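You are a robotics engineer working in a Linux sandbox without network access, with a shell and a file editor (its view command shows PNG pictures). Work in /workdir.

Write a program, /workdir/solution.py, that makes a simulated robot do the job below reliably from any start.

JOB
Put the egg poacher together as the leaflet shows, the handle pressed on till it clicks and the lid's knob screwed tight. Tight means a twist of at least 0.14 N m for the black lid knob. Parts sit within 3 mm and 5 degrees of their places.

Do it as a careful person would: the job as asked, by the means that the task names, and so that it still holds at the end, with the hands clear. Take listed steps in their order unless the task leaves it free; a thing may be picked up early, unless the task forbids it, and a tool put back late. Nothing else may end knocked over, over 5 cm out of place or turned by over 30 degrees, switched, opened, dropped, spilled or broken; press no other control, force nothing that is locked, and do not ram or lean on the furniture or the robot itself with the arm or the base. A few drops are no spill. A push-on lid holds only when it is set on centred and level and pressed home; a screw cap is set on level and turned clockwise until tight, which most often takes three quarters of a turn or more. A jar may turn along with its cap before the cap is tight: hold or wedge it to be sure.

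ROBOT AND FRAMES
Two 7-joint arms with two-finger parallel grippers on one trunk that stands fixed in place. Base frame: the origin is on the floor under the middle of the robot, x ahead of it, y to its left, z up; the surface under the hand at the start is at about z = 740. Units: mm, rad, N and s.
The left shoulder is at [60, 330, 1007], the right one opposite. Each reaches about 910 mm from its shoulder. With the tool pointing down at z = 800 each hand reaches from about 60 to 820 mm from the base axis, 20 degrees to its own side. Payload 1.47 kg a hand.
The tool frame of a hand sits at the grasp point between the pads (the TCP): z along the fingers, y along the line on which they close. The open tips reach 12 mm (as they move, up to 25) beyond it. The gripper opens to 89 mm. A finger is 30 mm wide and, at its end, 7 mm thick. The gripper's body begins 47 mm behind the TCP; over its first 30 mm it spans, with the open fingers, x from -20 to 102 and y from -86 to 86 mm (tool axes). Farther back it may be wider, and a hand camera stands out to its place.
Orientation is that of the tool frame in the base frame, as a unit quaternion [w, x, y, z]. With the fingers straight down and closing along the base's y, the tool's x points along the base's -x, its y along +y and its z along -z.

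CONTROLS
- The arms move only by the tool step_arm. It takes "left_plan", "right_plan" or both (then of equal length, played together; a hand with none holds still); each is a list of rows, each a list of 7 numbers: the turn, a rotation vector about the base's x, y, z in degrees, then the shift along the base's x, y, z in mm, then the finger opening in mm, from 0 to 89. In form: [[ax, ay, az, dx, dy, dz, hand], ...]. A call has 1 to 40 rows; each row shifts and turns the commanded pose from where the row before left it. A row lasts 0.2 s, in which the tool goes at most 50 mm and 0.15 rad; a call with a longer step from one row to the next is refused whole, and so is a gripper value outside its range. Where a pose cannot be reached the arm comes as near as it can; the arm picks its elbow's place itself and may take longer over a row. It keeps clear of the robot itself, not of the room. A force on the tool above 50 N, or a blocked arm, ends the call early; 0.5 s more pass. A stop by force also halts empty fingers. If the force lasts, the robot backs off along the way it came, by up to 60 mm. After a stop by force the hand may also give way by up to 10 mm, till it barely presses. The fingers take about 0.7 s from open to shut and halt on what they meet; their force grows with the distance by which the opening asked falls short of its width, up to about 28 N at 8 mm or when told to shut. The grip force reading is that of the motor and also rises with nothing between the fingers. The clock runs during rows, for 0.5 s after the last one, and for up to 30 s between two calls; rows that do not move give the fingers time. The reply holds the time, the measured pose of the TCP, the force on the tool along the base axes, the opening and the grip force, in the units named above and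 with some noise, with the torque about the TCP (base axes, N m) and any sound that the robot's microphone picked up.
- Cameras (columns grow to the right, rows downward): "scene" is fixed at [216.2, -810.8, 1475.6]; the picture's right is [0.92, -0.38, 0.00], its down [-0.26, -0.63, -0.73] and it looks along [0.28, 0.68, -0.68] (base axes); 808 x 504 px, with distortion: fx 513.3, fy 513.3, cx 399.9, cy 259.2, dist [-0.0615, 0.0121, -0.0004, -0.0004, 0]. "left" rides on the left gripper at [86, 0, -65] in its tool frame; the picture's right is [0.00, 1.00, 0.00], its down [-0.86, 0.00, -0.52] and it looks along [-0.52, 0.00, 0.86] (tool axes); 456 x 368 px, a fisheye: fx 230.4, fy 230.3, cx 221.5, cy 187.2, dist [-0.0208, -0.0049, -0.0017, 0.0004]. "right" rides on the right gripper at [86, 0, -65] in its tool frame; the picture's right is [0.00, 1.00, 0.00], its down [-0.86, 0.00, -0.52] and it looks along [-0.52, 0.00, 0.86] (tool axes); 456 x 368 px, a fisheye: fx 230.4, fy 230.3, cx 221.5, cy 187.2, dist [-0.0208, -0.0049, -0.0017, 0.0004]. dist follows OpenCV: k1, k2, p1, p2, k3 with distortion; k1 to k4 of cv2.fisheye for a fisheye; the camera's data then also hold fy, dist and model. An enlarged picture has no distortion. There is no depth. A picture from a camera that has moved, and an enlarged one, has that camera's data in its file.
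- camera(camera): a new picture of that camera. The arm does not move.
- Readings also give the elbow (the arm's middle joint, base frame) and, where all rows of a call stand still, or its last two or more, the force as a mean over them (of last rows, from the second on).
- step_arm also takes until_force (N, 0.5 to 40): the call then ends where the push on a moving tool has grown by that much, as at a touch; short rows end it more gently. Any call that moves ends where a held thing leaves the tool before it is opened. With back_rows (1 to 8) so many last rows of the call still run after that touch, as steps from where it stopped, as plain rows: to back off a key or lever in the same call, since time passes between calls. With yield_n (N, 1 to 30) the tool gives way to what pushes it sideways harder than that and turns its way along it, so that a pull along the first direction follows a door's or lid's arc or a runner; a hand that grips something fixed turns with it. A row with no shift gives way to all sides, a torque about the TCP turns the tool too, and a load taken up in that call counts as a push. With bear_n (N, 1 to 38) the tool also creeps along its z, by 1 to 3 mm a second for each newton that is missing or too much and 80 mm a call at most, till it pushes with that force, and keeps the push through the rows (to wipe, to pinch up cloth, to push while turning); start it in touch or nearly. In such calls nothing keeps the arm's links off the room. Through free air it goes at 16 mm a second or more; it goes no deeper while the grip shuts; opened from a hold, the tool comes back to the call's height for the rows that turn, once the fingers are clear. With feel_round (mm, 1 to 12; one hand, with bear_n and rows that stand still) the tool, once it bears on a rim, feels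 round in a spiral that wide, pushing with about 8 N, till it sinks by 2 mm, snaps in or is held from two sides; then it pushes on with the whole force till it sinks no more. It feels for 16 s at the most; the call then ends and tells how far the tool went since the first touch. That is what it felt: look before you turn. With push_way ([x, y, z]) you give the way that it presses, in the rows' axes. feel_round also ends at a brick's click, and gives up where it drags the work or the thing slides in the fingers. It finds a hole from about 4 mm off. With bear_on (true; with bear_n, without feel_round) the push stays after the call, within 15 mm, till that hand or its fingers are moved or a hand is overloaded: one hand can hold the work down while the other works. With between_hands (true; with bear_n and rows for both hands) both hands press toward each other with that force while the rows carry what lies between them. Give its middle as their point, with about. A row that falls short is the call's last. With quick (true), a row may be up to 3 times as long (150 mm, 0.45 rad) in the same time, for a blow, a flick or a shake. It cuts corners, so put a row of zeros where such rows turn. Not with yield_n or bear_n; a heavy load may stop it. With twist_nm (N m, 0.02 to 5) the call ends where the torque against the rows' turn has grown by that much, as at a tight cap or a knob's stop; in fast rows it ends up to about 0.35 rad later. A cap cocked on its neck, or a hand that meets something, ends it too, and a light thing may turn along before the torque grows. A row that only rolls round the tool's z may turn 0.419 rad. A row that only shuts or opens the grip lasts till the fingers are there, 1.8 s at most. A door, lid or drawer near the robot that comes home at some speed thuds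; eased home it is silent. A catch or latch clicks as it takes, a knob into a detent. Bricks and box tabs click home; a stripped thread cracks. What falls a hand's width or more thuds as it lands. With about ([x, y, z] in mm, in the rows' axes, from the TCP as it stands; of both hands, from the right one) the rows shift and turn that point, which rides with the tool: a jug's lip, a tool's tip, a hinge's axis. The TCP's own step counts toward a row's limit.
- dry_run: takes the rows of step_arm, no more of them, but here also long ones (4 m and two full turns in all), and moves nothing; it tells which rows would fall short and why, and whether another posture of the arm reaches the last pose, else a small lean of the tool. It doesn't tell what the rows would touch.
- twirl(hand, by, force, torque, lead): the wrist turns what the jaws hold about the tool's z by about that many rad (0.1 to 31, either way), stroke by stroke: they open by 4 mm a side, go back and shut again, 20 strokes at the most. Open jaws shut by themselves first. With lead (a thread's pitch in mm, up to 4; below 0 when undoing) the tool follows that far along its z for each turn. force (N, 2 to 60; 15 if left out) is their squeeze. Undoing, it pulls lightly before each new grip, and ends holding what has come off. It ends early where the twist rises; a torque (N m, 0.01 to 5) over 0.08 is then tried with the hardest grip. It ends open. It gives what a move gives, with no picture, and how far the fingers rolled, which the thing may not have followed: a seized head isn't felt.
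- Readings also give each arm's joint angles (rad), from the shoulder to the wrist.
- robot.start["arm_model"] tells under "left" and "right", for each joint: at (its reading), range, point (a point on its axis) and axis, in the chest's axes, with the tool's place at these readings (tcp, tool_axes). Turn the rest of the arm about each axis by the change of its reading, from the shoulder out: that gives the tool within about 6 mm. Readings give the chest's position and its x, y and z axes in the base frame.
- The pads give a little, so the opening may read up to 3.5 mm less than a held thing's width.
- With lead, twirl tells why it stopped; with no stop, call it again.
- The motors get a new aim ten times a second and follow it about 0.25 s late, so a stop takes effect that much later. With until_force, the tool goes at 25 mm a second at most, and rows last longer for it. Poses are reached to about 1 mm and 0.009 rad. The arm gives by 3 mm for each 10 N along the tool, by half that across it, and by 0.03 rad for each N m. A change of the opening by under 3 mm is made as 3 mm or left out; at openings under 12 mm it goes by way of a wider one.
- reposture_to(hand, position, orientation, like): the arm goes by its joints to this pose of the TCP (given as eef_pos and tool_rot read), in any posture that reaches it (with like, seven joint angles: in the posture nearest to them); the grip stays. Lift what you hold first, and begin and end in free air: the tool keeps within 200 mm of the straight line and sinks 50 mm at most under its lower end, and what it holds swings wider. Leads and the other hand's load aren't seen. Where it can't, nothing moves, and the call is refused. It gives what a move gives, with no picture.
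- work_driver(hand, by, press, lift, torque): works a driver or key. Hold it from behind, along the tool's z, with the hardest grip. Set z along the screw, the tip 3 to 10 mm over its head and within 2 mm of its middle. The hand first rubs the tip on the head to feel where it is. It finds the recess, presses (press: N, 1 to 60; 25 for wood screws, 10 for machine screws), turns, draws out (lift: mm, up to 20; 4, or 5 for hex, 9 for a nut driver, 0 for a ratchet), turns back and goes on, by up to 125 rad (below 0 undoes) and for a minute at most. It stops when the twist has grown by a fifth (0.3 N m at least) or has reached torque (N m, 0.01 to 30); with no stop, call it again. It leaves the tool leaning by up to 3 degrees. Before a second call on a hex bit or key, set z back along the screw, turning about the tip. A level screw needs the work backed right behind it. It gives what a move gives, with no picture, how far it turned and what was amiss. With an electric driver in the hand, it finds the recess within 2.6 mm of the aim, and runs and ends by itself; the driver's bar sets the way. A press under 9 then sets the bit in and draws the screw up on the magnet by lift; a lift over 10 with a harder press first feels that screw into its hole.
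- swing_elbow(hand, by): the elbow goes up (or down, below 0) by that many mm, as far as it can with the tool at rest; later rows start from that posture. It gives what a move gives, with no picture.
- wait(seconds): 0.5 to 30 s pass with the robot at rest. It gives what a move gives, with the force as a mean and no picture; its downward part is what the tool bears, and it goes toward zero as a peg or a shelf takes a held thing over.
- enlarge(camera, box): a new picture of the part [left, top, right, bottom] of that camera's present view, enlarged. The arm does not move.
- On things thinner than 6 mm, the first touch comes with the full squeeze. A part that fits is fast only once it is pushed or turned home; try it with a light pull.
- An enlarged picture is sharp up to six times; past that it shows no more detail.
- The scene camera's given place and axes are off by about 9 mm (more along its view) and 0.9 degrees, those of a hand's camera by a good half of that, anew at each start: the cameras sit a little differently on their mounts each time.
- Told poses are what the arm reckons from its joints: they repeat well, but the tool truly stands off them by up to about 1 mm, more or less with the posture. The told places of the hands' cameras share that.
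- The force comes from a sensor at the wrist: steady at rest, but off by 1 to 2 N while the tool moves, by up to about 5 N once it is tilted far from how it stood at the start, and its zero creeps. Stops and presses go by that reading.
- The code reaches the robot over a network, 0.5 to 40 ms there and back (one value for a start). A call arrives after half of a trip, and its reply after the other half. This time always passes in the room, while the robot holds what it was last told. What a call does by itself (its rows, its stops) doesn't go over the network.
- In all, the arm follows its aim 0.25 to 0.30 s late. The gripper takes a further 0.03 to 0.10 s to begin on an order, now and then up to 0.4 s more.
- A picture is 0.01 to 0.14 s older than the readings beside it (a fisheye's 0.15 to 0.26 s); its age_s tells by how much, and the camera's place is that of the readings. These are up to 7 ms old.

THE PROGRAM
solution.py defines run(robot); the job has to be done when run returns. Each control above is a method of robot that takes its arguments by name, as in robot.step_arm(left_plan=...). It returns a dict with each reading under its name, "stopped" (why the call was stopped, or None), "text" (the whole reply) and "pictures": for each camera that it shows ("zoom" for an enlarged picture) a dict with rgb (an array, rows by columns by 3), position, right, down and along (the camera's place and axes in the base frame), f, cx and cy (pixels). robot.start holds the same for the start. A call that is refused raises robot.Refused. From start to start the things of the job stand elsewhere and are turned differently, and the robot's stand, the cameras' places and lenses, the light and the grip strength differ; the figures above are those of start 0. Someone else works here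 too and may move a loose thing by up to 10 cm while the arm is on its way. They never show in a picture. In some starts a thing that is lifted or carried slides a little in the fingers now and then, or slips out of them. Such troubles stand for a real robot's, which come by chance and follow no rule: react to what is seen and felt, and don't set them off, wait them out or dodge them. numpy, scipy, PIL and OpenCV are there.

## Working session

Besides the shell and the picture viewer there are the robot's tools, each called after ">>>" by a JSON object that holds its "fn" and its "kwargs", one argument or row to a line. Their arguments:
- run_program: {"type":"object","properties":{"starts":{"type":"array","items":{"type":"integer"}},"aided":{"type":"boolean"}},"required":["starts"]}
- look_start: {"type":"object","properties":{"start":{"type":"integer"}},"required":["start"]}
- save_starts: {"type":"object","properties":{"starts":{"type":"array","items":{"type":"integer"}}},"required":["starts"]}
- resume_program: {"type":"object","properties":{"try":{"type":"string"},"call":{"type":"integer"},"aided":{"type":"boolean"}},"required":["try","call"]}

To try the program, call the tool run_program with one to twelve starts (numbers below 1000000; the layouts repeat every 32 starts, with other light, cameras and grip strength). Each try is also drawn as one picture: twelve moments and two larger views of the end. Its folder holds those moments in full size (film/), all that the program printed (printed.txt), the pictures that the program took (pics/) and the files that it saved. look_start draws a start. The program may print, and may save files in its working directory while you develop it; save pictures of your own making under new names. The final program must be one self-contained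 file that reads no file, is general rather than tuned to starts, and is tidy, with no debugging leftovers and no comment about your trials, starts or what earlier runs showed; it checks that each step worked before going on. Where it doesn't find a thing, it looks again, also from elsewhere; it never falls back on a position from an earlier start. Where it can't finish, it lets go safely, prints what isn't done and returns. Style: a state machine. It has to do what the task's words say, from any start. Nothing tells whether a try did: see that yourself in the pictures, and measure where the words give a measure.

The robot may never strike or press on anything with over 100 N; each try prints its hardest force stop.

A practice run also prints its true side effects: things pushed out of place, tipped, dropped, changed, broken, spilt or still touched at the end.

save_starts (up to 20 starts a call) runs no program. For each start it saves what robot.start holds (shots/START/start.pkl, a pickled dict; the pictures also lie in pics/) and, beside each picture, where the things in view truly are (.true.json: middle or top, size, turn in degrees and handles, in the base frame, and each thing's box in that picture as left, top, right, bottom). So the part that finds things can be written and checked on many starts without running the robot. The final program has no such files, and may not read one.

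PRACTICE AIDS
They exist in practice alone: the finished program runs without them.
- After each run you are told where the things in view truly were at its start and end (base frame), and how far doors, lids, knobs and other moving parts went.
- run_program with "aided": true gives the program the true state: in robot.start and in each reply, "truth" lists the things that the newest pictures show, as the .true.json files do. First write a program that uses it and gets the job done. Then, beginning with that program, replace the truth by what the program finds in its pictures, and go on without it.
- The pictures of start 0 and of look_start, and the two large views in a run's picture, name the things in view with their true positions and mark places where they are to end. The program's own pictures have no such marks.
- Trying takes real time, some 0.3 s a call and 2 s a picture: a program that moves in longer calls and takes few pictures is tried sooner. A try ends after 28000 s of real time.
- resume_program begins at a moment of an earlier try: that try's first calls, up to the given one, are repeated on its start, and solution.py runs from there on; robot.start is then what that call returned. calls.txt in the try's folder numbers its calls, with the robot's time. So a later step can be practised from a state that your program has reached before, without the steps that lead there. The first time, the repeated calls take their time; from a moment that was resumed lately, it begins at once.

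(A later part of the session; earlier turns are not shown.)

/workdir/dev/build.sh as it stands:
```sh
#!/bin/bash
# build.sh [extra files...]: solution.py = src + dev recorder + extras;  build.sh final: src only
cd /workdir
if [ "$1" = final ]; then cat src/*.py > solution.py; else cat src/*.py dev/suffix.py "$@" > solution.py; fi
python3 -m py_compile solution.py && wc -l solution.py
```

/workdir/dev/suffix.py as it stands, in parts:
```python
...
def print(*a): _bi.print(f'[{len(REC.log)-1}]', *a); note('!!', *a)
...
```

>>> {"fn": "run_program", "kwargs": {
  "starts": [203,204,205,206,207,208,209,210,212,213,243,241]
}}

```text
start 203: the program ran to its end; ended at 579 s after 336 calls; force stops 0; side effects: none; picture: runs/048_start203/film.png
truly, at the start (base frame, mm): steel poaching pan middle [642.0, 41.0, 772.0], turned -46.0 degrees; cup rack middle [501.0, -171.0, 756.0], turned -89.0 degrees; black poaching cup middle [765.0, 217.0, 761.0], turned -15.0 degrees; black poaching cup middle [756.0, 396.0, 761.0], turned -84.0 degrees; black poaching cup middle [723.0, 542.0, 761.0], turned 150.0 degrees; black poaching cup middle [497.0, 561.0, 761.0], turned -145.0 degrees; glass poacher lid middle [585.0, 322.0, 766.0], turned -98.0 degrees; black lid knob middle [690.0, -230.0, 754.0], turned -11.0 degrees; clip-on pan handle middle [774.0, -421.0, 749.0], turned -46.0 degrees
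truly, at the end (base frame, mm): steel poaching pan middle [644.0, 41.0, 772.0], turned -45.0 degrees; cup rack middle [629.0, 57.0, 797.0], turned -45.0 degrees; black poaching cup middle [683.0, 57.0, 781.0], turned 0.0 degrees; black poaching cup middle [628.0, 3.0, 781.0], turned -89.0 degrees; black poaching cup middle [628.0, 110.0, 781.0], turned 90.0 degrees; black poaching cup middle [575.0, 56.0, 781.0], turned 180.0 degrees; glass poacher lid middle [629.0, 58.0, 823.0], turned -117.0 degrees; black lid knob middle [629.0, 58.0, 853.0], turned 0.0 degrees; clip-on pan handle middle [768.0, -83.0, 799.0], turned -45.0 degrees
[336] The egg poacher is put together.
[336] end; cpu 22

start 204: the program ran to its end; ended at 681 s after 389 calls; force stops 0; side effects: none; picture: runs/048_start204/film.png
truly, at the start (base frame, mm): steel poaching pan middle [600.0, 29.0, 772.0], turned 180.0 degrees; cup rack middle [453.0, -224.0, 756.0], turned 63.0 degrees; black poaching cup middle [801.0, 267.0, 761.0], turned 60.0 degrees; black poaching cup middle [877.0, 414.0, 761.0], turned 116.0 degrees; black poaching cup middle [720.0, 443.0, 761.0], turned 10.0 degrees; black poaching cup middle [551.0, 454.0, 761.0], turned 125.0 degrees; glass poacher lid middle [597.0, 258.0, 766.0], turned -93.0 degrees; black lid knob middle [750.0, -264.0, 754.0], turned -1.0 degrees; clip-on pan handle middle [676.0, -443.0, 749.0], turned 26.0 degrees
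truly, at the end (base frame, mm): steel poaching pan middle [603.0, 30.0, 772.0], turned -180.0 degrees; cup rack middle [625.0, 29.0, 797.0], turned 90.0 degrees; black poaching cup middle [588.0, 68.0, 781.0], turned 135.0 degrees; black poaching cup middle [663.0, -9.0, 781.0], turned -45.0 degrees; black poaching cup middle [588.0, -9.0, 781.0], turned -136.0 degrees; black poaching cup middle [663.0, 69.0, 781.0], turned 45.0 degrees; glass poacher lid middle [626.0, 31.0, 823.0], turned -128.0 degrees; black lid knob middle [626.0, 31.0, 853.0], turned 25.0 degrees; clip-on pan handle middle [427.0, 29.0, 799.0], turned -180.0 degrees
[389] The egg poacher is put together.
[389] end; cpu 34

start 205: the program ran to its end; ended at 613 s after 363 calls; force stops 0; side effects: none; picture: runs/048_start205/film.png
truly, at the start (base frame, mm): steel poaching pan middle [655.0, -1.0, 772.0], turned -51.0 degrees; cup rack middle [527.0, -182.0, 756.0], turned -82.0 degrees; black poaching cup middle [763.0, 219.0, 761.0], turned 168.0 degrees; black poaching cup middle [757.0, 338.0, 761.0], turned -2.0 degrees; black poaching cup middle [692.0, 512.0, 761.0], turned -40.0 degrees; black poaching cup middle [588.0, 558.0, 761.0], turned 91.0 degrees; glass poacher lid middle [578.0, 283.0, 766.0], turned -77.0 degrees; black lid knob middle [657.0, -462.0, 754.0], turned -177.0 degrees; clip-on pan handle middle [841.0, -278.0, 749.0], turned -146.0 degrees
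truly, at the end (base frame, mm): steel poaching pan middle [657.0, -1.0, 772.0], turned -50.0 degrees; cup rack middle [642.0, 17.0, 797.0], turned -50.0 degrees; black poaching cup middle [637.0, -36.0, 781.0], turned -96.0 degrees; black poaching cup middle [696.0, 12.0, 781.0], turned -5.0 degrees; black poaching cup middle [589.0, 23.0, 781.0], turned 175.0 degrees; black poaching cup middle [647.0, 70.0, 781.0], turned 85.0 degrees; glass poacher lid middle [643.0, 18.0, 823.0], turned -104.0 degrees; black lid knob middle [643.0, 18.0, 853.0], turned -142.0 degrees; clip-on pan handle middle [769.0, -136.0, 799.0], turned -50.0 degrees
[363] The egg poacher is put together.
[363] end; cpu 23

start 206: the program ran to its end; ended at 645 s after 385 calls; force stops 0; side effects: none; picture: runs/048_start206/film.png
truly, at the start (base frame, mm): steel poaching pan middle [596.0, 53.0, 772.0], turned -48.0 degrees; cup rack middle [573.0, -141.0, 756.0], turned -43.0 degrees; black poaching cup middle [682.0, 145.0, 761.0], turned -12.0 degrees; black poaching cup middle [739.0, 434.0, 761.0], turned 28.0 degrees; black poaching cup middle [643.0, 556.0, 761.0], turned 55.0 degrees; black poaching cup middle [527.0, 563.0, 761.0], turned 153.0 degrees; glass poacher lid middle [535.0, 310.0, 766.0], turned -92.0 degrees; black lid knob middle [763.0, -164.0, 754.0], turned -73.0 degrees; clip-on pan handle middle [700.0, -409.0, 749.0], turned -70.0 degrees
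truly, at the end (base frame, mm): steel poaching pan middle [598.0, 53.0, 772.0], turned -48.0 degrees; cup rack middle [582.0, 70.0, 797.0], turned -47.0 degrees; black poaching cup middle [637.0, 67.0, 781.0], turned -3.0 degrees; black poaching cup middle [585.0, 123.0, 781.0], turned 86.0 degrees; black poaching cup middle [580.0, 14.0, 781.0], turned -92.0 degrees; black poaching cup middle [529.0, 72.0, 781.0], turned 177.0 degrees; glass poacher lid middle [583.0, 69.0, 823.0], turned -111.0 degrees; black lid knob middle [583.0, 69.0, 853.0], turned -62.0 degrees; clip-on pan handle middle [716.0, -77.0, 799.0], turned -47.0 degrees
[385] The egg poacher is put together.
[385] end; cpu 27

start 207: the program ran to its end; ended at 609 s after 358 calls; force stops 0; side effects: none; picture: runs/048_start207/film.png
truly, at the start (base frame, mm): steel poaching pan middle [595.0, -2.0, 772.0], turned -47.0 degrees; cup rack middle [477.0, -190.0, 756.0], turned -74.0 degrees; black poaching cup middle [736.0, 116.0, 761.0], turned -11.0 degrees; black poaching cup middle [840.0, 312.0, 761.0], turned -81.0 degrees; black poaching cup middle [680.0, 419.0, 761.0], turned -179.0 degrees; black poaching cup middle [373.0, 455.0, 761.0], turned -62.0 degrees; glass poacher lid middle [565.0, 255.0, 766.0], turned -90.0 degrees; black lid knob middle [609.0, -419.0, 754.0], turned -102.0 degrees; clip-on pan handle middle [815.0, -304.0, 749.0], turned 28.0 degrees
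truly, at the end (base frame, mm): steel poaching pan middle [597.0, -2.0, 772.0], turned -46.0 degrees; cup rack middle [581.0, 15.0, 797.0], turned -46.0 degrees; black poaching cup middle [635.0, 14.0, 781.0], turned 0.0 degrees; black poaching cup middle [579.0, -39.0, 781.0], turned -91.0 degrees; black poaching cup middle [582.0, 68.0, 781.0], turned 89.0 degrees; black poaching cup middle [527.0, 16.0, 781.0], turned 178.0 degrees; glass poacher lid middle [581.0, 16.0, 823.0], turned -110.0 degrees; black lid knob middle [581.0, 16.0, 853.0], turned -62.0 degrees; clip-on pan handle middle [718.0, -128.0, 799.0], turned -46.0 degrees
[358] The egg poacher is put together.
[358] end; cpu 26

start 208: the program ran to its end; ended at 712 s after 417 calls; force stops 0; side effects: none; picture: runs/048_start208/film.png
truly, at the start (base frame, mm): steel poaching pan middle [638.0, -102.0, 772.0], turned -45.0 degrees; cup rack middle [528.0, -292.0, 756.0], turned -72.0 degrees; black poaching cup middle [750.0, 15.0, 761.0], turned -38.0 degrees; black poaching cup middle [788.0, 208.0, 761.0], turned -89.0 degrees; black poaching cup middle [661.0, 394.0, 761.0], turned -5.0 degrees; black poaching cup middle [495.0, 383.0, 761.0], turned 27.0 degrees; glass poacher lid middle [593.0, 201.0, 766.0], turned -90.0 degrees; black lid knob middle [748.0, -541.0, 754.0], turned -157.0 degrees; clip-on pan handle middle [599.0, -465.0, 749.0], turned -15.0 degrees
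truly, at the end (base frame, mm): steel poaching pan middle [639.0, -102.0, 772.0], turned -44.0 degrees; cup rack middle [622.0, -84.0, 797.0], turned -44.0 degrees; black poaching cup middle [621.0, -139.0, 781.0], turned -89.0 degrees; black poaching cup middle [676.0, -85.0, 781.0], turned 2.0 degrees; black poaching cup middle [568.0, -86.0, 781.0], turned -180.0 degrees; black poaching cup middle [623.0, -30.0, 781.0], turned 91.0 degrees; glass poacher lid middle [623.0, -85.0, 823.0], turned -105.0 degrees; black lid knob middle [623.0, -85.0, 853.0], turned -138.0 degrees; clip-on pan handle middle [764.0, -225.0, 799.0], turned -45.0 degrees
[417] The egg poacher is put together.
[417] end; cpu 27

start 209: the program ran to its end; ended at 625 s after 367 calls; force stops 0; side effects: none; picture: runs/048_start209/film.png
truly, at the start (base frame, mm): steel poaching pan middle [583.0, -7.0, 772.0], turned -46.0 degrees; cup rack middle [430.0, -142.0, 756.0], turned -84.0 degrees; black poaching cup middle [736.0, 92.0, 761.0], turned 1.0 degrees; black poaching cup middle [731.0, 294.0, 761.0], turned -114.0 degrees; black poaching cup middle [886.0, 413.0, 761.0], turned -37.0 degrees; black poaching cup middle [487.0, 470.0, 761.0], turned -179.0 degrees; glass poacher lid middle [541.0, 287.0, 766.0], turned -79.0 degrees; black lid knob middle [674.0, -290.0, 754.0], turned -116.0 degrees; clip-on pan handle middle [749.0, -389.0, 749.0], turned -3.0 degrees
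truly, at the end (base frame, mm): steel poaching pan middle [584.0, -6.0, 772.0], turned -45.0 degrees; cup rack middle [567.0, 10.0, 797.0], turned -44.0 degrees; black poaching cup middle [622.0, 10.0, 781.0], turned 0.0 degrees; black poaching cup middle [515.0, 9.0, 781.0], turned -180.0 degrees; black poaching cup middle [568.0, -43.0, 781.0], turned -90.0 degrees; black poaching cup middle [568.0, 64.0, 781.0], turned 91.0 degrees; glass poacher lid middle [569.0, 11.0, 823.0], turned -96.0 degrees; black lid knob middle [569.0, 11.0, 853.0], turned -102.0 degrees; clip-on pan handle middle [709.0, -128.0, 799.0], turned -44.0 degrees
[367] The egg poacher is put together.
[367] end; cpu 25

start 210: the program ran to its end; ended at 701 s after 421 calls; force stops 0; side effects: none; picture: runs/048_start210/film.png
truly, at the start (base frame, mm): steel poaching pan middle [528.0, -52.0, 772.0], turned -37.0 degrees; cup rack middle [580.0, -337.0, 756.0], turned 85.0 degrees; black poaching cup middle [728.0, 255.0, 761.0], turned -160.0 degrees; black poaching cup middle [783.0, 370.0, 761.0], turned 29.0 degrees; black poaching cup middle [663.0, 375.0, 761.0], turned 28.0 degrees; black poaching cup middle [498.0, 432.0, 761.0], turned -39.0 degrees; glass poacher lid middle [565.0, 205.0, 766.0], turned -90.0 degrees; black lid knob middle [736.0, -319.0, 754.0], turned -81.0 degrees; clip-on pan handle middle [582.0, -529.0, 749.0], turned -21.0 degrees
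truly, at the end (base frame, mm): steel poaching pan middle [532.0, -51.0, 772.0], turned -36.0 degrees; cup rack middle [514.0, -38.0, 797.0], turned 144.0 degrees; black poaching cup middle [505.0, 16.0, 781.0], turned 98.0 degrees; black poaching cup middle [522.0, -91.0, 781.0], turned -81.0 degrees; black poaching cup middle [567.0, -30.0, 781.0], turned 8.0 degrees; black poaching cup middle [461.0, -46.0, 781.0], turned -171.0 degrees; glass poacher lid middle [514.0, -36.0, 823.0], turned -129.0 degrees; black lid knob middle [514.0, -36.0, 853.0], turned -60.0 degrees; clip-on pan handle middle [673.0, -155.0, 799.0], turned -36.0 degrees
[143] SEAT_CUP: the cup is not where it was expected
[165] STAND_UP: the cup is not where it was expected
[421] The egg poacher is put together.
[421] end; cpu 45

start 212: the program ran to its end; ended at 685 s after 399 calls; force stops 0; side effects: none; picture: runs/048_start212/film.png
truly, at the start (base frame, mm): steel poaching pan middle [539.0, -112.0, 772.0], turned -37.0 degrees; cup rack middle [534.0, -300.0, 756.0], turned -39.0 degrees; black poaching cup middle [707.0, 145.0, 761.0], turned 2.0 degrees; black poaching cup middle [817.0, 214.0, 761.0], turned 46.0 degrees; black poaching cup middle [685.0, 374.0, 761.0], turned -92.0 degrees; black poaching cup middle [494.0, 387.0, 761.0], turned 150.0 degrees; glass poacher lid middle [543.0, 201.0, 766.0], turned -86.0 degrees; black lid knob middle [797.0, -461.0, 754.0], turned 78.0 degrees; clip-on pan handle middle [578.0, -555.0, 749.0], turned -89.0 degrees
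truly, at the end (base frame, mm): steel poaching pan middle [540.0, -112.0, 772.0], turned -37.0 degrees; cup rack middle [521.0, -97.0, 797.0], turned -37.0 degrees; black poaching cup middle [576.0, -90.0, 781.0], turned 7.0 degrees; black poaching cup middle [529.0, -151.0, 781.0], turned -82.0 degrees; black poaching cup middle [468.0, -106.0, 781.0], turned -172.0 degrees; black poaching cup middle [515.0, -44.0, 781.0], turned 98.0 degrees; glass poacher lid middle [522.0, -97.0, 823.0], turned -124.0 degrees; black lid knob middle [522.0, -97.0, 853.0], turned 42.0 degrees; clip-on pan handle middle [680.0, -218.0, 799.0], turned -37.0 degrees
[101] SEAT_RACK: the rack is not where it was expected
[399] The egg poacher is put together.
[399] end; cpu 35

start 213: the program ran to its end; ended at 674 s after 394 calls; force stops 0; side effects: none; picture: runs/048_start213/film.png
truly, at the start (base frame, mm): steel poaching pan middle [593.0, -51.0, 772.0], turned -46.0 degrees; cup rack middle [544.0, -267.0, 756.0], turned -78.0 degrees; black poaching cup middle [694.0, 32.0, 761.0], turned -31.0 degrees; black poaching cup middle [767.0, 413.0, 761.0], turned -174.0 degrees; black poaching cup middle [613.0, 444.0, 761.0], turned -27.0 degrees; black poaching cup middle [395.0, 358.0, 761.0], turned -2.0 degrees; glass poacher lid middle [565.0, 205.0, 766.0], turned -90.0 degrees; black lid knob middle [829.0, -187.0, 754.0], turned -127.0 degrees; clip-on pan handle middle [690.0, -454.0, 749.0], turned -11.0 degrees
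truly, at the end (base frame, mm): steel poaching pan middle [594.0, -51.0, 772.0], turned -45.0 degrees; cup rack middle [577.0, -34.0, 797.0], turned -45.0 degrees; black poaching cup middle [523.0, -34.0, 781.0], turned -180.0 degrees; black poaching cup middle [579.0, 20.0, 781.0], turned 90.0 degrees; black poaching cup middle [633.0, -34.0, 781.0], turned 0.0 degrees; black poaching cup middle [577.0, -88.0, 781.0], turned -90.0 degrees; glass poacher lid middle [578.0, -33.0, 823.0], turned -106.0 degrees; black lid knob middle [578.0, -33.0, 853.0], turned 158.0 degrees; clip-on pan handle middle [717.0, -175.0, 799.0], turned -45.0 degrees
[394] The egg poacher is put together.
[394] end; cpu 26

start 243: the program ran to its end; ended at 711 s after 408 calls; force stops 0; side effects: none; picture: runs/048_start243/film.png
truly, at the start (base frame, mm): steel poaching pan middle [659.0, -57.0, 772.0], turned -52.0 degrees; cup rack middle [746.0, -341.0, 756.0], turned -173.0 degrees; black poaching cup middle [748.0, 49.0, 761.0], turned -10.0 degrees; black poaching cup middle [853.0, 297.0, 761.0], turned -96.0 degrees; black poaching cup middle [739.0, 406.0, 761.0], turned -82.0 degrees; black poaching cup middle [547.0, 384.0, 761.0], turned -173.0 degrees; glass poacher lid middle [615.0, 205.0, 766.0], turned -90.0 degrees; black lid knob middle [716.0, -506.0, 754.0], turned 165.0 degrees; clip-on pan handle middle [480.0, -543.0, 749.0], turned 174.0 degrees
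truly, at the end (base frame, mm): steel poaching pan middle [660.0, -57.0, 772.0], turned -51.0 degrees; cup rack middle [645.0, -39.0, 797.0], turned -141.0 degrees; black poaching cup middle [639.0, -93.0, 781.0], turned -96.0 degrees; black poaching cup middle [700.0, -43.0, 781.0], turned -5.0 degrees; black poaching cup middle [651.0, 13.0, 781.0], turned 84.0 degrees; black poaching cup middle [592.0, -34.0, 781.0], turned 174.0 degrees; glass poacher lid middle [645.0, -38.0, 823.0], turned -114.0 degrees; black lid knob middle [645.0, -38.0, 853.0], turned -159.0 degrees; clip-on pan handle middle [770.0, -193.0, 799.0], turned -51.0 degrees
[408] The egg poacher is put together.
[408] end; cpu 28

start 241: the program ran to its end; ended at 615 s after 366 calls; force stops 0; side effects: none; picture: runs/048_start241/film.png
truly, at the start (base frame, mm): steel poaching pan middle [583.0, -7.0, 772.0], turned -46.0 degrees; cup rack middle [430.0, -142.0, 756.0], turned -84.0 degrees; black poaching cup middle [736.0, 92.0, 761.0], turned 1.0 degrees; black poaching cup middle [731.0, 294.0, 761.0], turned -114.0 degrees; black poaching cup middle [886.0, 413.0, 761.0], turned -37.0 degrees; black poaching cup middle [487.0, 470.0, 761.0], turned -179.0 degrees; glass poacher lid middle [541.0, 287.0, 766.0], turned -79.0 degrees; black lid knob middle [674.0, -290.0, 754.0], turned -116.0 degrees; clip-on pan handle middle [749.0, -389.0, 749.0], turned -3.0 degrees
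truly, at the end (base frame, mm): steel poaching pan middle [583.0, -4.0, 772.0], turned -45.0 degrees; cup rack middle [568.0, 12.0, 797.0], turned -45.0 degrees; black poaching cup middle [621.0, 12.0, 781.0], turned 1.0 degrees; black poaching cup middle [513.0, 12.0, 781.0], turned 180.0 degrees; black poaching cup middle [568.0, -42.0, 781.0], turned -90.0 degrees; black poaching cup middle [568.0, 65.0, 781.0], turned 90.0 degrees; glass poacher lid middle [567.0, 13.0, 823.0], turned -98.0 degrees; black lid knob middle [567.0, 13.0, 853.0], turned -105.0 degrees; clip-on pan handle middle [708.0, -128.0, 799.0], turned -45.0 degrees
[366] The egg poacher is put together.
[366] end; cpu 25
```

```bash
cd /workdir; rm -rf dev/src_048; cp -r src dev/src_048; dev/build.sh final; grep -n "open(\|pickle\|truth\|import \|print(\|sleep\|\.wait\|TODO\|debug\|trial run\|start [0-9]" solution.py
```

```text
2193 solution.py
7:from collections import Counter
8:from contextlib import suppress
9:from dataclasses import dataclass, field, replace
10:from enum import Enum, auto
11:from functools import lru_cache
12:from itertools import product
14:import cv2
15:import numpy as np
16:from scipy.ndimage import gaussian_filter1d, map_coordinates, maximum_filter1d
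17:from scipy.spatial.transform import Rotation
1964:                print(f"{state.name}: {trouble}")
1971:        print("Not done: " + "; ".join(undone) if undone else "The egg poacher is put together.")
```

>>> {"fn": "run_program", "kwargs": {
  "starts": [22,23,24,25,26,27,28,29,30,31]
}}

```text
start 22: the program ran to its end; ended at 697 s after 413 calls; force stops 0; side effects: none; picture: runs/049_start22/film.png
truly, at the start (base frame, mm): steel poaching pan middle [636.0, -6.0, 772.0], turned -44.0 degrees; cup rack middle [602.0, -170.0, 756.0], turned -85.0 degrees; black poaching cup middle [711.0, 113.0, 761.0], turned -52.0 degrees; black poaching cup middle [776.0, 362.0, 761.0], turned 27.0 degrees; black poaching cup middle [883.0, 374.0, 761.0], turned 85.0 degrees; black poaching cup middle [513.0, 453.0, 761.0], turned -176.0 degrees; glass poacher lid middle [609.0, 273.0, 766.0], turned -88.0 degrees; black lid knob middle [838.0, -261.0, 754.0], turned 29.0 degrees; clip-on pan handle middle [559.0, -438.0, 749.0], turned -39.0 degrees
truly, at the end (base frame, mm): steel poaching pan middle [638.0, -7.0, 772.0], turned -44.0 degrees; cup rack middle [622.0, 10.0, 797.0], turned -43.0 degrees; black poaching cup middle [623.0, -46.0, 781.0], turned -89.0 degrees; black poaching cup middle [676.0, 10.0, 781.0], turned 1.0 degrees; black poaching cup middle [620.0, 63.0, 781.0], turned 92.0 degrees; black poaching cup middle [569.0, 7.0, 781.0], turned -179.0 degrees; glass poacher lid middle [623.0, 10.0, 823.0], turned -108.0 degrees; black lid knob middle [623.0, 10.0, 853.0], turned -21.0 degrees; clip-on pan handle middle [765.0, -128.0, 799.0], turned -44.0 degrees
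The egg poacher is put together.

start 23: the program ran to its end; ended at 659 s after 401 calls; force stops 0; side effects: none; picture: runs/049_start23/film.png
truly, at the start (base frame, mm): steel poaching pan middle [567.0, -77.0, 772.0], turned -67.0 degrees; cup rack middle [457.0, -384.0, 756.0], turned 175.0 degrees; black poaching cup middle [713.0, 126.0, 761.0], turned -17.0 degrees; black poaching cup middle [792.0, 281.0, 761.0], turned -162.0 degrees; black poaching cup middle [707.0, 386.0, 761.0], turned 3.0 degrees; black poaching cup middle [453.0, 437.0, 761.0], turned 54.0 degrees; glass poacher lid middle [565.0, 205.0, 766.0], turned -90.0 degrees; black lid knob middle [750.0, -390.0, 754.0], turned 2.0 degrees; clip-on pan handle middle [657.0, -401.0, 749.0], turned 118.0 degrees
truly, at the end (base frame, mm): steel poaching pan middle [568.0, -75.0, 772.0], turned -66.0 degrees; cup rack middle [558.0, -53.0, 797.0], turned -155.0 degrees; black poaching cup middle [609.0, -74.0, 781.0], turned -20.0 degrees; black poaching cup middle [509.0, -35.0, 781.0], turned 160.0 degrees; black poaching cup middle [540.0, -104.0, 781.0], turned -109.0 degrees; black poaching cup middle [578.0, -3.0, 781.0], turned 70.0 degrees; glass poacher lid middle [559.0, -53.0, 823.0], turned -127.0 degrees; black lid knob middle [559.0, -53.0, 853.0], turned 27.0 degrees; clip-on pan handle middle [640.0, -234.0, 799.0], turned -66.0 degrees
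SEAT_LID: stopped in row 3 (left hand): the held thing left the tool; the commanded pose is now the measured one
The egg poacher is put together.

start 24: the program ran to its end; ended at 874 s after 527 calls; force stops 0; side effects: none; picture: runs/049_start24/film.png
truly, at the start (base frame, mm): steel poaching pan middle [632.0, -113.0, 772.0], turned -51.0 degrees; cup rack middle [544.0, -264.0, 756.0], turned -91.0 degrees; black poaching cup middle [793.0, 19.0, 761.0], turned -3.0 degrees; black poaching cup middle [786.0, 180.0, 761.0], turned 175.0 degrees; black poaching cup middle [691.0, 383.0, 761.0], turned 66.0 degrees; black poaching cup middle [472.0, 347.0, 761.0], turned -90.0 degrees; glass poacher lid middle [582.0, 171.0, 766.0], turned -97.0 degrees; black lid knob middle [775.0, -319.0, 754.0], turned 65.0 degrees; clip-on pan handle middle [758.0, -442.0, 749.0], turned -18.0 degrees
truly, at the end (base frame, mm): steel poaching pan middle [632.0, -111.0, 772.0], turned -49.0 degrees; cup rack middle [618.0, -92.0, 797.0], turned -50.0 degrees; black poaching cup middle [671.0, -97.0, 781.0], turned -4.0 degrees; black poaching cup middle [612.0, -147.0, 781.0], turned -94.0 degrees; black poaching cup middle [621.0, -40.0, 781.0], turned 86.0 degrees; black poaching cup middle [564.0, -89.0, 781.0], turned 176.0 degrees; glass poacher lid middle [618.0, -93.0, 823.0], turned -121.0 degrees; black lid knob middle [618.0, -93.0, 853.0], turned 72.0 degrees; clip-on pan handle middle [746.0, -244.0, 799.0], turned -50.0 degrees
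MAKE_ROOM: the knob is not where it was expected
STAND_UP: the knob is not where it was expected
SEAT_CUP: stopped in row 6 (left hand): the held thing left the tool; the commanded pose is now the measured one
SEAT_LID: stopped in row 6 (left hand): the held thing left the tool; the commanded pose is now the measured one
The egg poacher is put together.

start 25: the program ran to its end; ended at 683 s after 405 calls; force stops 0; side effects: none; picture: runs/049_start25/film.png
truly, at the start (base frame, mm): steel poaching pan middle [646.0, -47.0, 772.0], turned -48.0 degrees; cup rack middle [568.0, -276.0, 756.0], turned -56.0 degrees; black poaching cup middle [723.0, 60.0, 761.0], turned -49.0 degrees; black poaching cup middle [810.0, 272.0, 761.0], turned -14.0 degrees; black poaching cup middle [707.0, 436.0, 761.0], turned -83.0 degrees; black poaching cup middle [494.0, 422.0, 761.0], turned 78.0 degrees; glass poacher lid middle [593.0, 239.0, 766.0], turned -92.0 degrees; black lid knob middle [797.0, -343.0, 754.0], turned -79.0 degrees; clip-on pan handle middle [598.0, -543.0, 749.0], turned 29.0 degrees
truly, at the end (base frame, mm): steel poaching pan middle [647.0, -47.0, 772.0], turned -47.0 degrees; cup rack middle [632.0, -30.0, 797.0], turned -47.0 degrees; black poaching cup middle [629.0, -84.0, 781.0], turned -93.0 degrees; black poaching cup middle [686.0, -31.0, 781.0], turned -2.0 degrees; black poaching cup middle [634.0, 23.0, 781.0], turned 88.0 degrees; black poaching cup middle [578.0, -28.0, 781.0], turned 179.0 degrees; glass poacher lid middle [633.0, -30.0, 823.0], turned -112.0 degrees; black lid knob middle [633.0, -30.0, 853.0], turned -128.0 degrees; clip-on pan handle middle [766.0, -176.0, 799.0], turned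 -47.0 degrees
The egg poacher is put together.

start 26: the program ran to its end; ended at 645 s after 382 calls; force stops 0; side effects: none; picture: runs/049_start26/film.png
truly, at the start (base frame, mm): steel poaching pan middle [596.0, -49.0, 772.0], turned -49.0 degrees; cup rack middle [437.0, -267.0, 756.0], turned -75.0 degrees; black poaching cup middle [759.0, 206.0, 761.0], turned -3.0 degrees; black poaching cup middle [875.0, 325.0, 761.0], turned -161.0 degrees; black poaching cup middle [596.0, 384.0, 761.0], turned -92.0 degrees; black poaching cup middle [411.0, 423.0, 761.0], turned 99.0 degrees; glass poacher lid middle [565.0, 205.0, 766.0], turned -90.0 degrees; black lid knob middle [629.0, -446.0, 754.0], turned -83.0 degrees; clip-on pan handle middle [472.0, -472.0, 749.0], turned -3.0 degrees
truly, at the end (base frame, mm): steel poaching pan middle [597.0, -48.0, 772.0], turned -48.0 degrees; cup rack middle [581.0, -31.0, 797.0], turned -48.0 degrees; black poaching cup middle [634.0, -34.0, 781.0], turned -2.0 degrees; black poaching cup middle [577.0, -86.0, 781.0], turned -94.0 degrees; black poaching cup middle [528.0, -28.0, 781.0], turned 177.0 degrees; black poaching cup middle [585.0, 24.0, 781.0], turned 89.0 degrees; glass poacher lid middle [581.0, -30.0, 823.0], turned -113.0 degrees; black lid knob middle [581.0, -30.0, 853.0], turned -45.0 degrees; clip-on pan handle middle [714.0, -179.0, 799.0], turned -48.0 degrees
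The egg poacher is put together.

start 27: the program ran to its end; ended at 729 s after 446 calls; force stops 0; side effects: none; picture: runs/049_start27/film.png
truly, at the start (base frame, mm): steel poaching pan middle [596.0, -147.0, 772.0], turned -48.0 degrees; cup rack middle [492.0, -330.0, 756.0], turned -98.0 degrees; black poaching cup middle [748.0, 151.0, 761.0], turned 173.0 degrees; black poaching cup middle [894.0, 187.0, 761.0], turned 76.0 degrees; black poaching cup middle [600.0, 317.0, 761.0], turned 24.0 degrees; black poaching cup middle [446.0, 315.0, 761.0], turned -162.0 degrees; glass poacher lid middle [478.0, 114.0, 766.0], turned -94.0 degrees; black lid knob middle [687.0, -381.0, 754.0], turned -106.0 degrees; clip-on pan handle middle [653.0, -584.0, 749.0], turned -26.0 degrees
truly, at the end (base frame, mm): steel poaching pan middle [597.0, -148.0, 772.0], turned -47.0 degrees; cup rack middle [581.0, -130.0, 797.0], turned -47.0 degrees; black poaching cup middle [635.0, -132.0, 781.0], turned -2.0 degrees; black poaching cup middle [581.0, -184.0, 781.0], turned -91.0 degrees; black poaching cup middle [583.0, -76.0, 781.0], turned 87.0 degrees; black poaching cup middle [528.0, -127.0, 781.0], turned 178.0 degrees; glass poacher lid middle [582.0, -130.0, 823.0], turned -108.0 degrees; black lid knob middle [582.0, -130.0, 853.0], turned -93.0 degrees; clip-on pan handle middle [716.0, -276.0, 799.0], turned -47.0 degrees
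SEAT_LID: stopped in row 12 (right hand): the held thing left the tool; the commanded pose is now the measured one
The egg poacher is put together.

start 28: the program ran to its end; ended at 644 s after 367 calls; force stops 0; side effects: none; picture: runs/049_start28/film.png
truly, at the start (base frame, mm): steel poaching pan middle [425.0, -67.0, 772.0], turned -116.0 degrees; cup rack middle [511.0, -426.0, 756.0], turned 132.0 degrees; black poaching cup middle [643.0, 105.0, 761.0], turned -8.0 degrees; black poaching cup middle [771.0, 294.0, 761.0], turned -86.0 degrees; black poaching cup middle [587.0, 303.0, 761.0], turned 177.0 degrees; black poaching cup middle [460.0, 483.0, 761.0], turned 141.0 degrees; glass poacher lid middle [374.0, 248.0, 766.0], turned -174.0 degrees; black lid knob middle [683.0, -463.0, 754.0], turned 174.0 degrees; clip-on pan handle middle [820.0, -358.0, 749.0], turned 123.0 degrees
truly, at the end (base frame, mm): steel poaching pan middle [425.0, -66.0, 772.0], turned -116.0 degrees; cup rack middle [436.0, -45.0, 797.0], turned 153.0 degrees; black poaching cup middle [452.0, -97.0, 781.0], turned -71.0 degrees; black poaching cup middle [487.0, -27.0, 781.0], turned 18.0 degrees; black poaching cup middle [385.0, -61.0, 781.0], turned -161.0 degrees; black poaching cup middle [419.0, 5.0, 781.0], turned 109.0 degrees; glass poacher lid middle [436.0, -44.0, 823.0], turned 158.0 degrees; black lid knob middle [436.0, -44.0, 853.0], turned -124.0 degrees; clip-on pan handle middle [348.0, -223.0, 799.0], turned -116.0 degrees
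The egg poacher is put together.

start 29: the program ran to its end; ended at 686 s after 409 calls; force stops 0; side effects: none; picture: runs/049_start29/film.png
truly, at the start (base frame, mm): steel poaching pan middle [596.0, -47.0, 772.0], turned -48.0 degrees; cup rack middle [468.0, -250.0, 756.0], turned -79.0 degrees; black poaching cup middle [703.0, 41.0, 761.0], turned -53.0 degrees; black poaching cup middle [755.0, 213.0, 761.0], turned 99.0 degrees; black poaching cup middle [603.0, 449.0, 761.0], turned 82.0 degrees; black poaching cup middle [373.0, 283.0, 761.0], turned 25.0 degrees; glass poacher lid middle [565.0, 205.0, 766.0], turned -90.0 degrees; black lid knob middle [672.0, -412.0, 754.0], turned -30.0 degrees; clip-on pan handle middle [460.0, -509.0, 749.0], turned -57.0 degrees
truly, at the end (base frame, mm): steel poaching pan middle [597.0, -46.0, 772.0], turned -47.0 degrees; cup rack middle [581.0, -29.0, 797.0], turned -47.0 degrees; black poaching cup middle [529.0, -27.0, 781.0], turned 178.0 degrees; black poaching cup middle [579.0, -82.0, 781.0], turned -92.0 degrees; black poaching cup middle [583.0, 24.0, 781.0], turned 88.0 degrees; black poaching cup middle [636.0, -32.0, 781.0], turned -3.0 degrees; glass poacher lid middle [583.0, -29.0, 823.0], turned -111.0 degrees; black lid knob middle [583.0, -29.0, 853.0], turned 10.0 degrees; clip-on pan handle middle [716.0, -175.0, 799.0], turned -47.0 degrees
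HOOK_HANDLE: stopped in row 4 (right hand): the held thing left the tool; the commanded pose is now the measured one
The egg poacher is put together.

start 30: the program ran to its end; ended at 623 s after 367 calls; force stops 0; side effects: none; picture: runs/049_start30/film.png
truly, at the start (base frame, mm): steel poaching pan middle [583.0, 2.0, 772.0], turned -47.0 degrees; cup rack middle [638.0, -186.0, 756.0], turned -78.0 degrees; black poaching cup middle [713.0, 83.0, 761.0], turned -17.0 degrees; black poaching cup middle [711.0, 412.0, 761.0], turned -87.0 degrees; black poaching cup middle [584.0, 443.0, 761.0], turned -73.0 degrees; black poaching cup middle [396.0, 447.0, 761.0], turned -173.0 degrees; glass poacher lid middle [552.0, 258.0, 766.0], turned -90.0 degrees; black lid knob middle [553.0, -400.0, 754.0], turned -104.0 degrees; clip-on pan handle middle [406.0, -383.0, 749.0], turned -35.0 degrees
truly, at the end (base frame, mm): steel poaching pan middle [583.0, 6.0, 772.0], turned -47.0 degrees; cup rack middle [566.0, 23.0, 797.0], turned -46.0 degrees; black poaching cup middle [622.0, 21.0, 781.0], turned -1.0 degrees; black poaching cup middle [566.0, -32.0, 781.0], turned -92.0 degrees; black poaching cup middle [569.0, 76.0, 781.0], turned 89.0 degrees; black poaching cup middle [514.0, 25.0, 781.0], turned 179.0 degrees; glass poacher lid middle [568.0, 24.0, 823.0], turned -114.0 degrees; black lid knob middle [568.0, 24.0, 853.0], turned -68.0 degrees; clip-on pan handle middle [703.0, -122.0, 799.0], turned -47.0 degrees
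The egg poacher is put together.

start 31: the program ran to its end; ended at 641 s after 370 calls; force stops 0; side effects: none; picture: runs/049_start31/film.png
truly, at the start (base frame, mm): steel poaching pan middle [586.0, -51.0, 772.0], turned -46.0 degrees; cup rack middle [589.0, -299.0, 756.0], turned -84.0 degrees; black poaching cup middle [716.0, 124.0, 761.0], turned -15.0 degrees; black poaching cup middle [847.0, 372.0, 761.0], turned -38.0 degrees; black poaching cup middle [525.0, 426.0, 761.0], turned 9.0 degrees; black poaching cup middle [735.0, 279.0, 761.0], turned 16.0 degrees; glass poacher lid middle [565.0, 205.0, 766.0], turned -90.0 degrees; black lid knob middle [751.0, -272.0, 754.0], turned 122.0 degrees; clip-on pan handle middle [707.0, -497.0, 749.0], turned 1.0 degrees
truly, at the end (base frame, mm): steel poaching pan middle [586.0, -49.0, 772.0], turned -46.0 degrees; cup rack middle [570.0, -32.0, 797.0], turned -46.0 degrees; black poaching cup middle [569.0, -87.0, 781.0], turned -91.0 degrees; black poaching cup middle [517.0, -31.0, 781.0], turned 179.0 degrees; black poaching cup middle [624.0, -33.0, 781.0], turned -1.0 degrees; black poaching cup middle [570.0, 23.0, 781.0], turned 89.0 degrees; glass poacher lid middle [569.0, -32.0, 823.0], turned -110.0 degrees; black lid knob middle [569.0, -32.0, 853.0], turned 103.0 degrees; clip-on pan handle middle [708.0, -175.0, 799.0], turned -46.0 degrees
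The egg poacher is put together.
```

```bash
cd /workdir/dev; cat > t_final.py <<'EOF'
import numpy as np
# pan, rack, 4 cups, lid, knob, handle: x, y, z, yaw
E={22:[(638,-7,772,-44),(622,10,797,-43),(623,-46,781,-89),(676,10,781,1),(620,63,781,92),(569,7,781,-179),(623,10,823,0),(623,10,853,0),(765,-128,799,-44)],
23:[(568,-75,772,-66),(558,-53,797,-155),(609,-74,781,-20),(509,-35,781,160),(540,-104,781,-109),(578,-3,781,70),(559,-53,823,0),(559,-53,853,0),(640,-234,799,-66)],
24:[(632,-111,772,-49),(618,-92,797,-50),(671,-97,781,-4),(612,-147,781,-94),(621,-40,781,86),(564,-89,781,176),(618,-93,823,0),(618,-93,853,0),(746,-244,799,-50)],
25:[(647,-47,772,-47),(632,-30,797,-47),(629,-84,781,-93),(686,-31,781,-2),(634,23,781,88),(578,-28,781,179),(633,-30,823,0),(633,-30,853,0),(766,-176,799,-47)],
26:[(597,-48,772,-48),(581,-31,797,-48),(634,-34,781,-2),(577,-86,781,-94),(528,-28,781,177),(585,24,781,89),(581,-30,823,0),(581,-30,853,0),(714,-179,799,-48)],
27:[(597,-148,772,-47),(581,-130,797,-47),(635,-132,781,-2),(581,-184,781,-91),(583,-76,781,87),(528,-127,781,178),(582,-130,823,0),(582,-130,853,0),(716,-276,799,-47)],
28:[(425,-66,772,-116),(436,-45,797,153),(452,-97,781,-71),(487,-27,781,18),(385,-61,781,-161),(419,5,781,109),(436,-44,823,0),(436,-44,853,0),(348,-223,799,-116)],
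29:[(597,-46,772,-47),(581,-29,797,-47),(529,-27,781,178),(579,-82,781,-92),(583,24,781,88),(636,-32,781,-3),(583,-29,823,0),(583,-29,853,0),(716,-175,799,-47)],
30:[(583,6,772,-47),(566,23,797,-46),(622,21,781,-1),(566,-32,781,-92),(569,76,781,89),(514,25,781,179),(568,24,823,0),(568,24,853,0),(703,-122,799,-47)],
31:[(586,-49,772,-46),(570,-32,797,-46),(569,-87,781,-91),(517,-31,781,179),(624,-33,781,-1),(570,23,781,89),(569,-32,823,0),(569,-32,853,0),(708,-175,799,-46)]}
h=lambda a:np.array([np.cos(np.radians(a)),np.sin(np.radians(a))]); w=lambda a,p:(a+p/2)%p-p/2
for s,P in E.items():
    P=np.array(P,float); yaw=P[0,3]; c=P[0,:2]-23.4*h(yaw); d=lambda p,q:np.linalg.norm(p[:2]-q)
    cups=[]
    for cup in P[2:6]:
        a=cup[3]-w(cup[3]-yaw-45,90); cups.append((d(cup,c+54.1*h(a)),abs(cup[3]-a)))
    print(s,'rack %.1f mm %.0f deg'%(d(P[1],c),abs(w(P[1,3]-yaw,90))),'| cups max %.1f mm %.0f deg'%tuple(np.max(cups,0)),'| lid %.1f'%d(P[6],c),'| knob on lid %.1f'%d(P[7],P[6,:2]),'| handle %.1f mm %.0f deg'%(d(P[8],c+198.7*h(yaw)),abs(P[8,3]-yaw)))
EOF
python3 t_final.py; ls ../runs/049_start24
```

```text
22 rack 1.1 mm 1 deg | cups max 2.3 mm 1 deg | lid 2.0 | knob on lid 0.0 | handle 1.2 mm 0 deg
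23 rack 0.8 mm 1 deg | cups max 1.3 mm 2 deg | lid 0.8 | knob on lid 0.0 | handle 1.3 mm 0 deg
24 rack 1.9 mm 1 deg | cups max 1.4 mm 0 deg | lid 1.4 | knob on lid 0.0 | handle 1.2 mm 1 deg
25 rack 1.0 mm 0 deg | cups max 1.6 mm 1 deg | lid 2.0 | knob on lid 0.0 | handle 1.0 mm 0 deg
26 rack 0.5 mm 0 deg | cups max 2.0 mm 2 deg | lid 0.7 | knob on lid 0.0 | handle 0.8 mm 0 deg
27 rack 0.9 mm 0 deg | cups max 2.2 mm 1 deg | lid 1.3 | knob on lid 0.0 | handle 0.6 mm 0 deg
28 rack 0.7 mm 1 deg | cups max 1.8 mm 1 deg | lid 1.2 | knob on lid 0.0 | handle 0.6 mm 0 deg
29 rack 0.1 mm 0 deg | cups max 2.0 mm 1 deg | lid 2.0 | knob on lid 0.0 | handle 1.0 mm 0 deg
30 rack 1.0 mm 1 deg | cups max 1.3 mm 1 deg | lid 1.3 | knob on lid 0.0 | handle 0.5 mm 0 deg
31 rack 0.3 mm 0 deg | cups max 1.4 mm 0 deg | lid 0.8 | knob on lid 0.0 | handle 0.2 mm 0 deg
calls.txt
film
film.png
pics
printed.txt
solution.py
```

View /workdir/runs/049_start24/film.png

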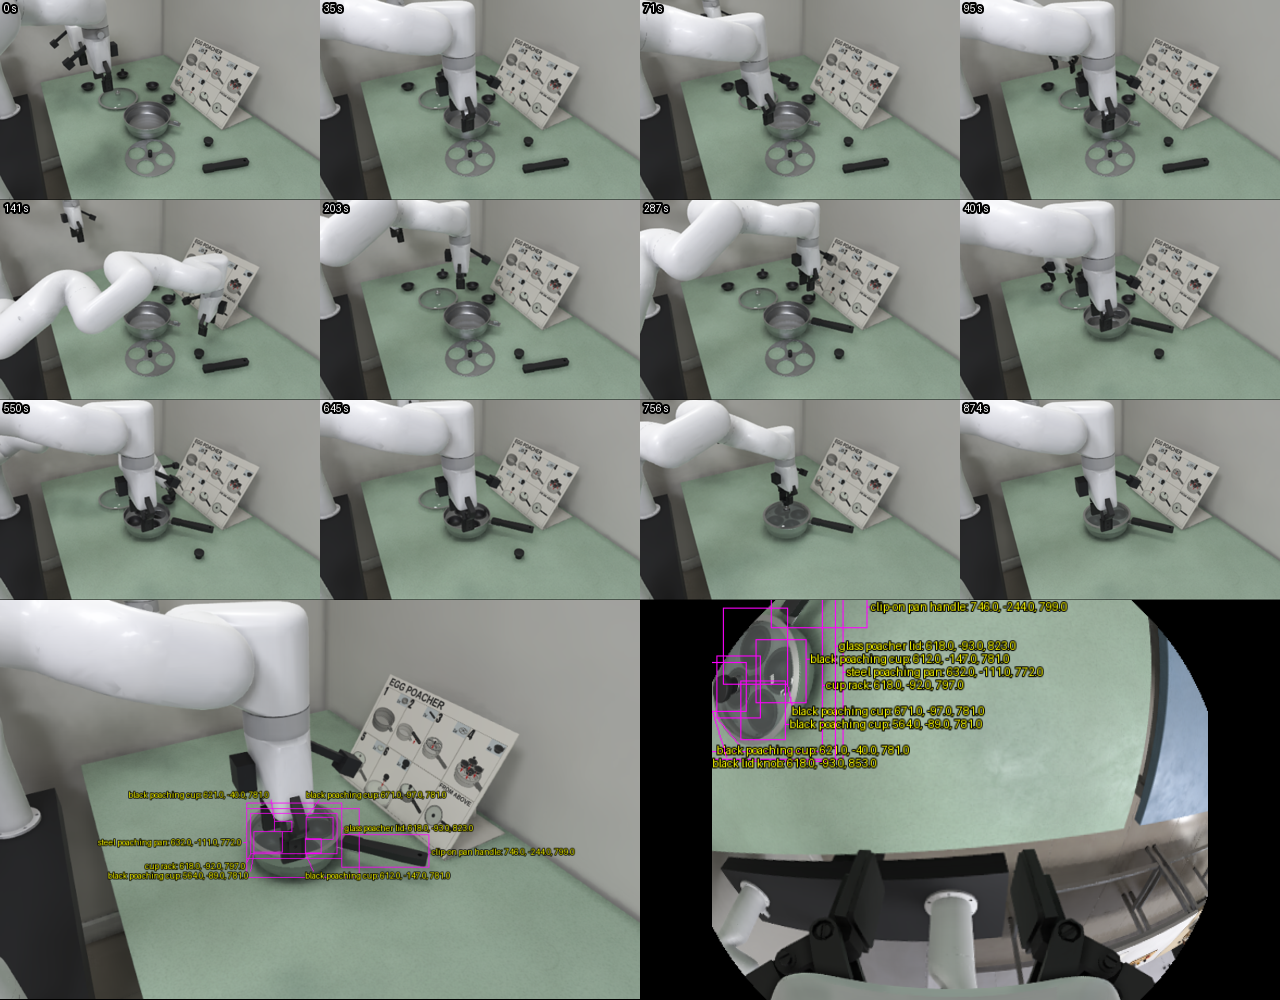

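View /workdir/runs/049_start28/film.png

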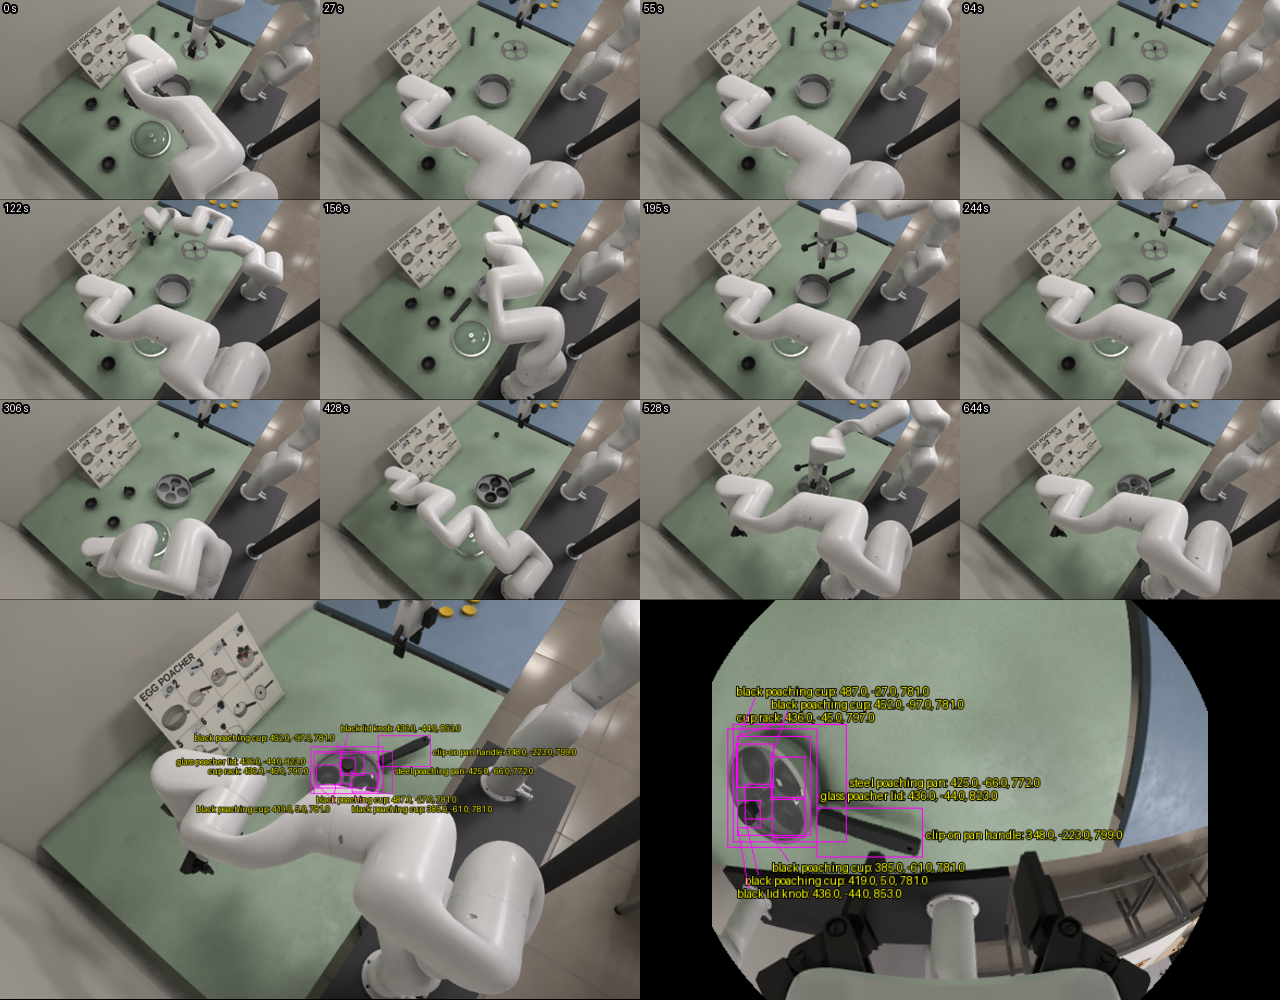

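```bash
cd /workdir; for s in 22 23 24 25 26 27 28 29 30 31; do cmp solution.py runs/049_start$s/solution.py && echo -n "same "; done; echo; tail -28 runs/049_start24/calls.txt | cut -c1-220; for s in 22 23 24 25 26 27 28 29 30 31; do echo "$s: $(grep -c -i 'twist' runs/049_start$s/calls.txt) twist lines, $(grep -c -i 'snap\|click' runs/049_start$s/calls.txt) click lines"; done
```

```text
same same same same same same same same same same 
500 831.4 s step_arm
501 833.1 s step_arm
502 834.1 s step_arm
503 835.5 s step_arm
504 840.9 s step_arm
505 842.2 s step_arm
506 845.2 s step_arm
507 846.9 s step_arm
508 848.0 s step_arm
509 849.0 s step_arm
510 849.9 s step_arm
511 850.9 s step_arm
512 851.8 s step_arm
513 855.4 s step_arm
514 856.4 s step_arm
515 859.1 s step_arm
516 860.0 s step_arm
517 861.0 s step_arm
518 861.9 s step_arm
519 862.9 s step_arm
520 864.3 s step_arm
521 865.5 s step_arm
522 866.4 s step_arm
523 868.0 s step_arm
524 868.9 s step_arm
525 869.8 s step_arm
526 873.0 s step_arm
527 874.4 s step_arm
22: 0 twist lines, 0 click lines
23: 0 twist lines, 0 click lines
24: 0 twist lines, 0 click lines
25: 0 twist lines, 0 click lines
26: 0 twist lines, 0 click lines
27: 0 twist lines, 0 click lines
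28: 0 twist lines, 0 click lines
29: 0 twist lines, 0 click lines
30: 0 twist lines, 0 click lines
31: 0 twist lines, 0 click lines
```

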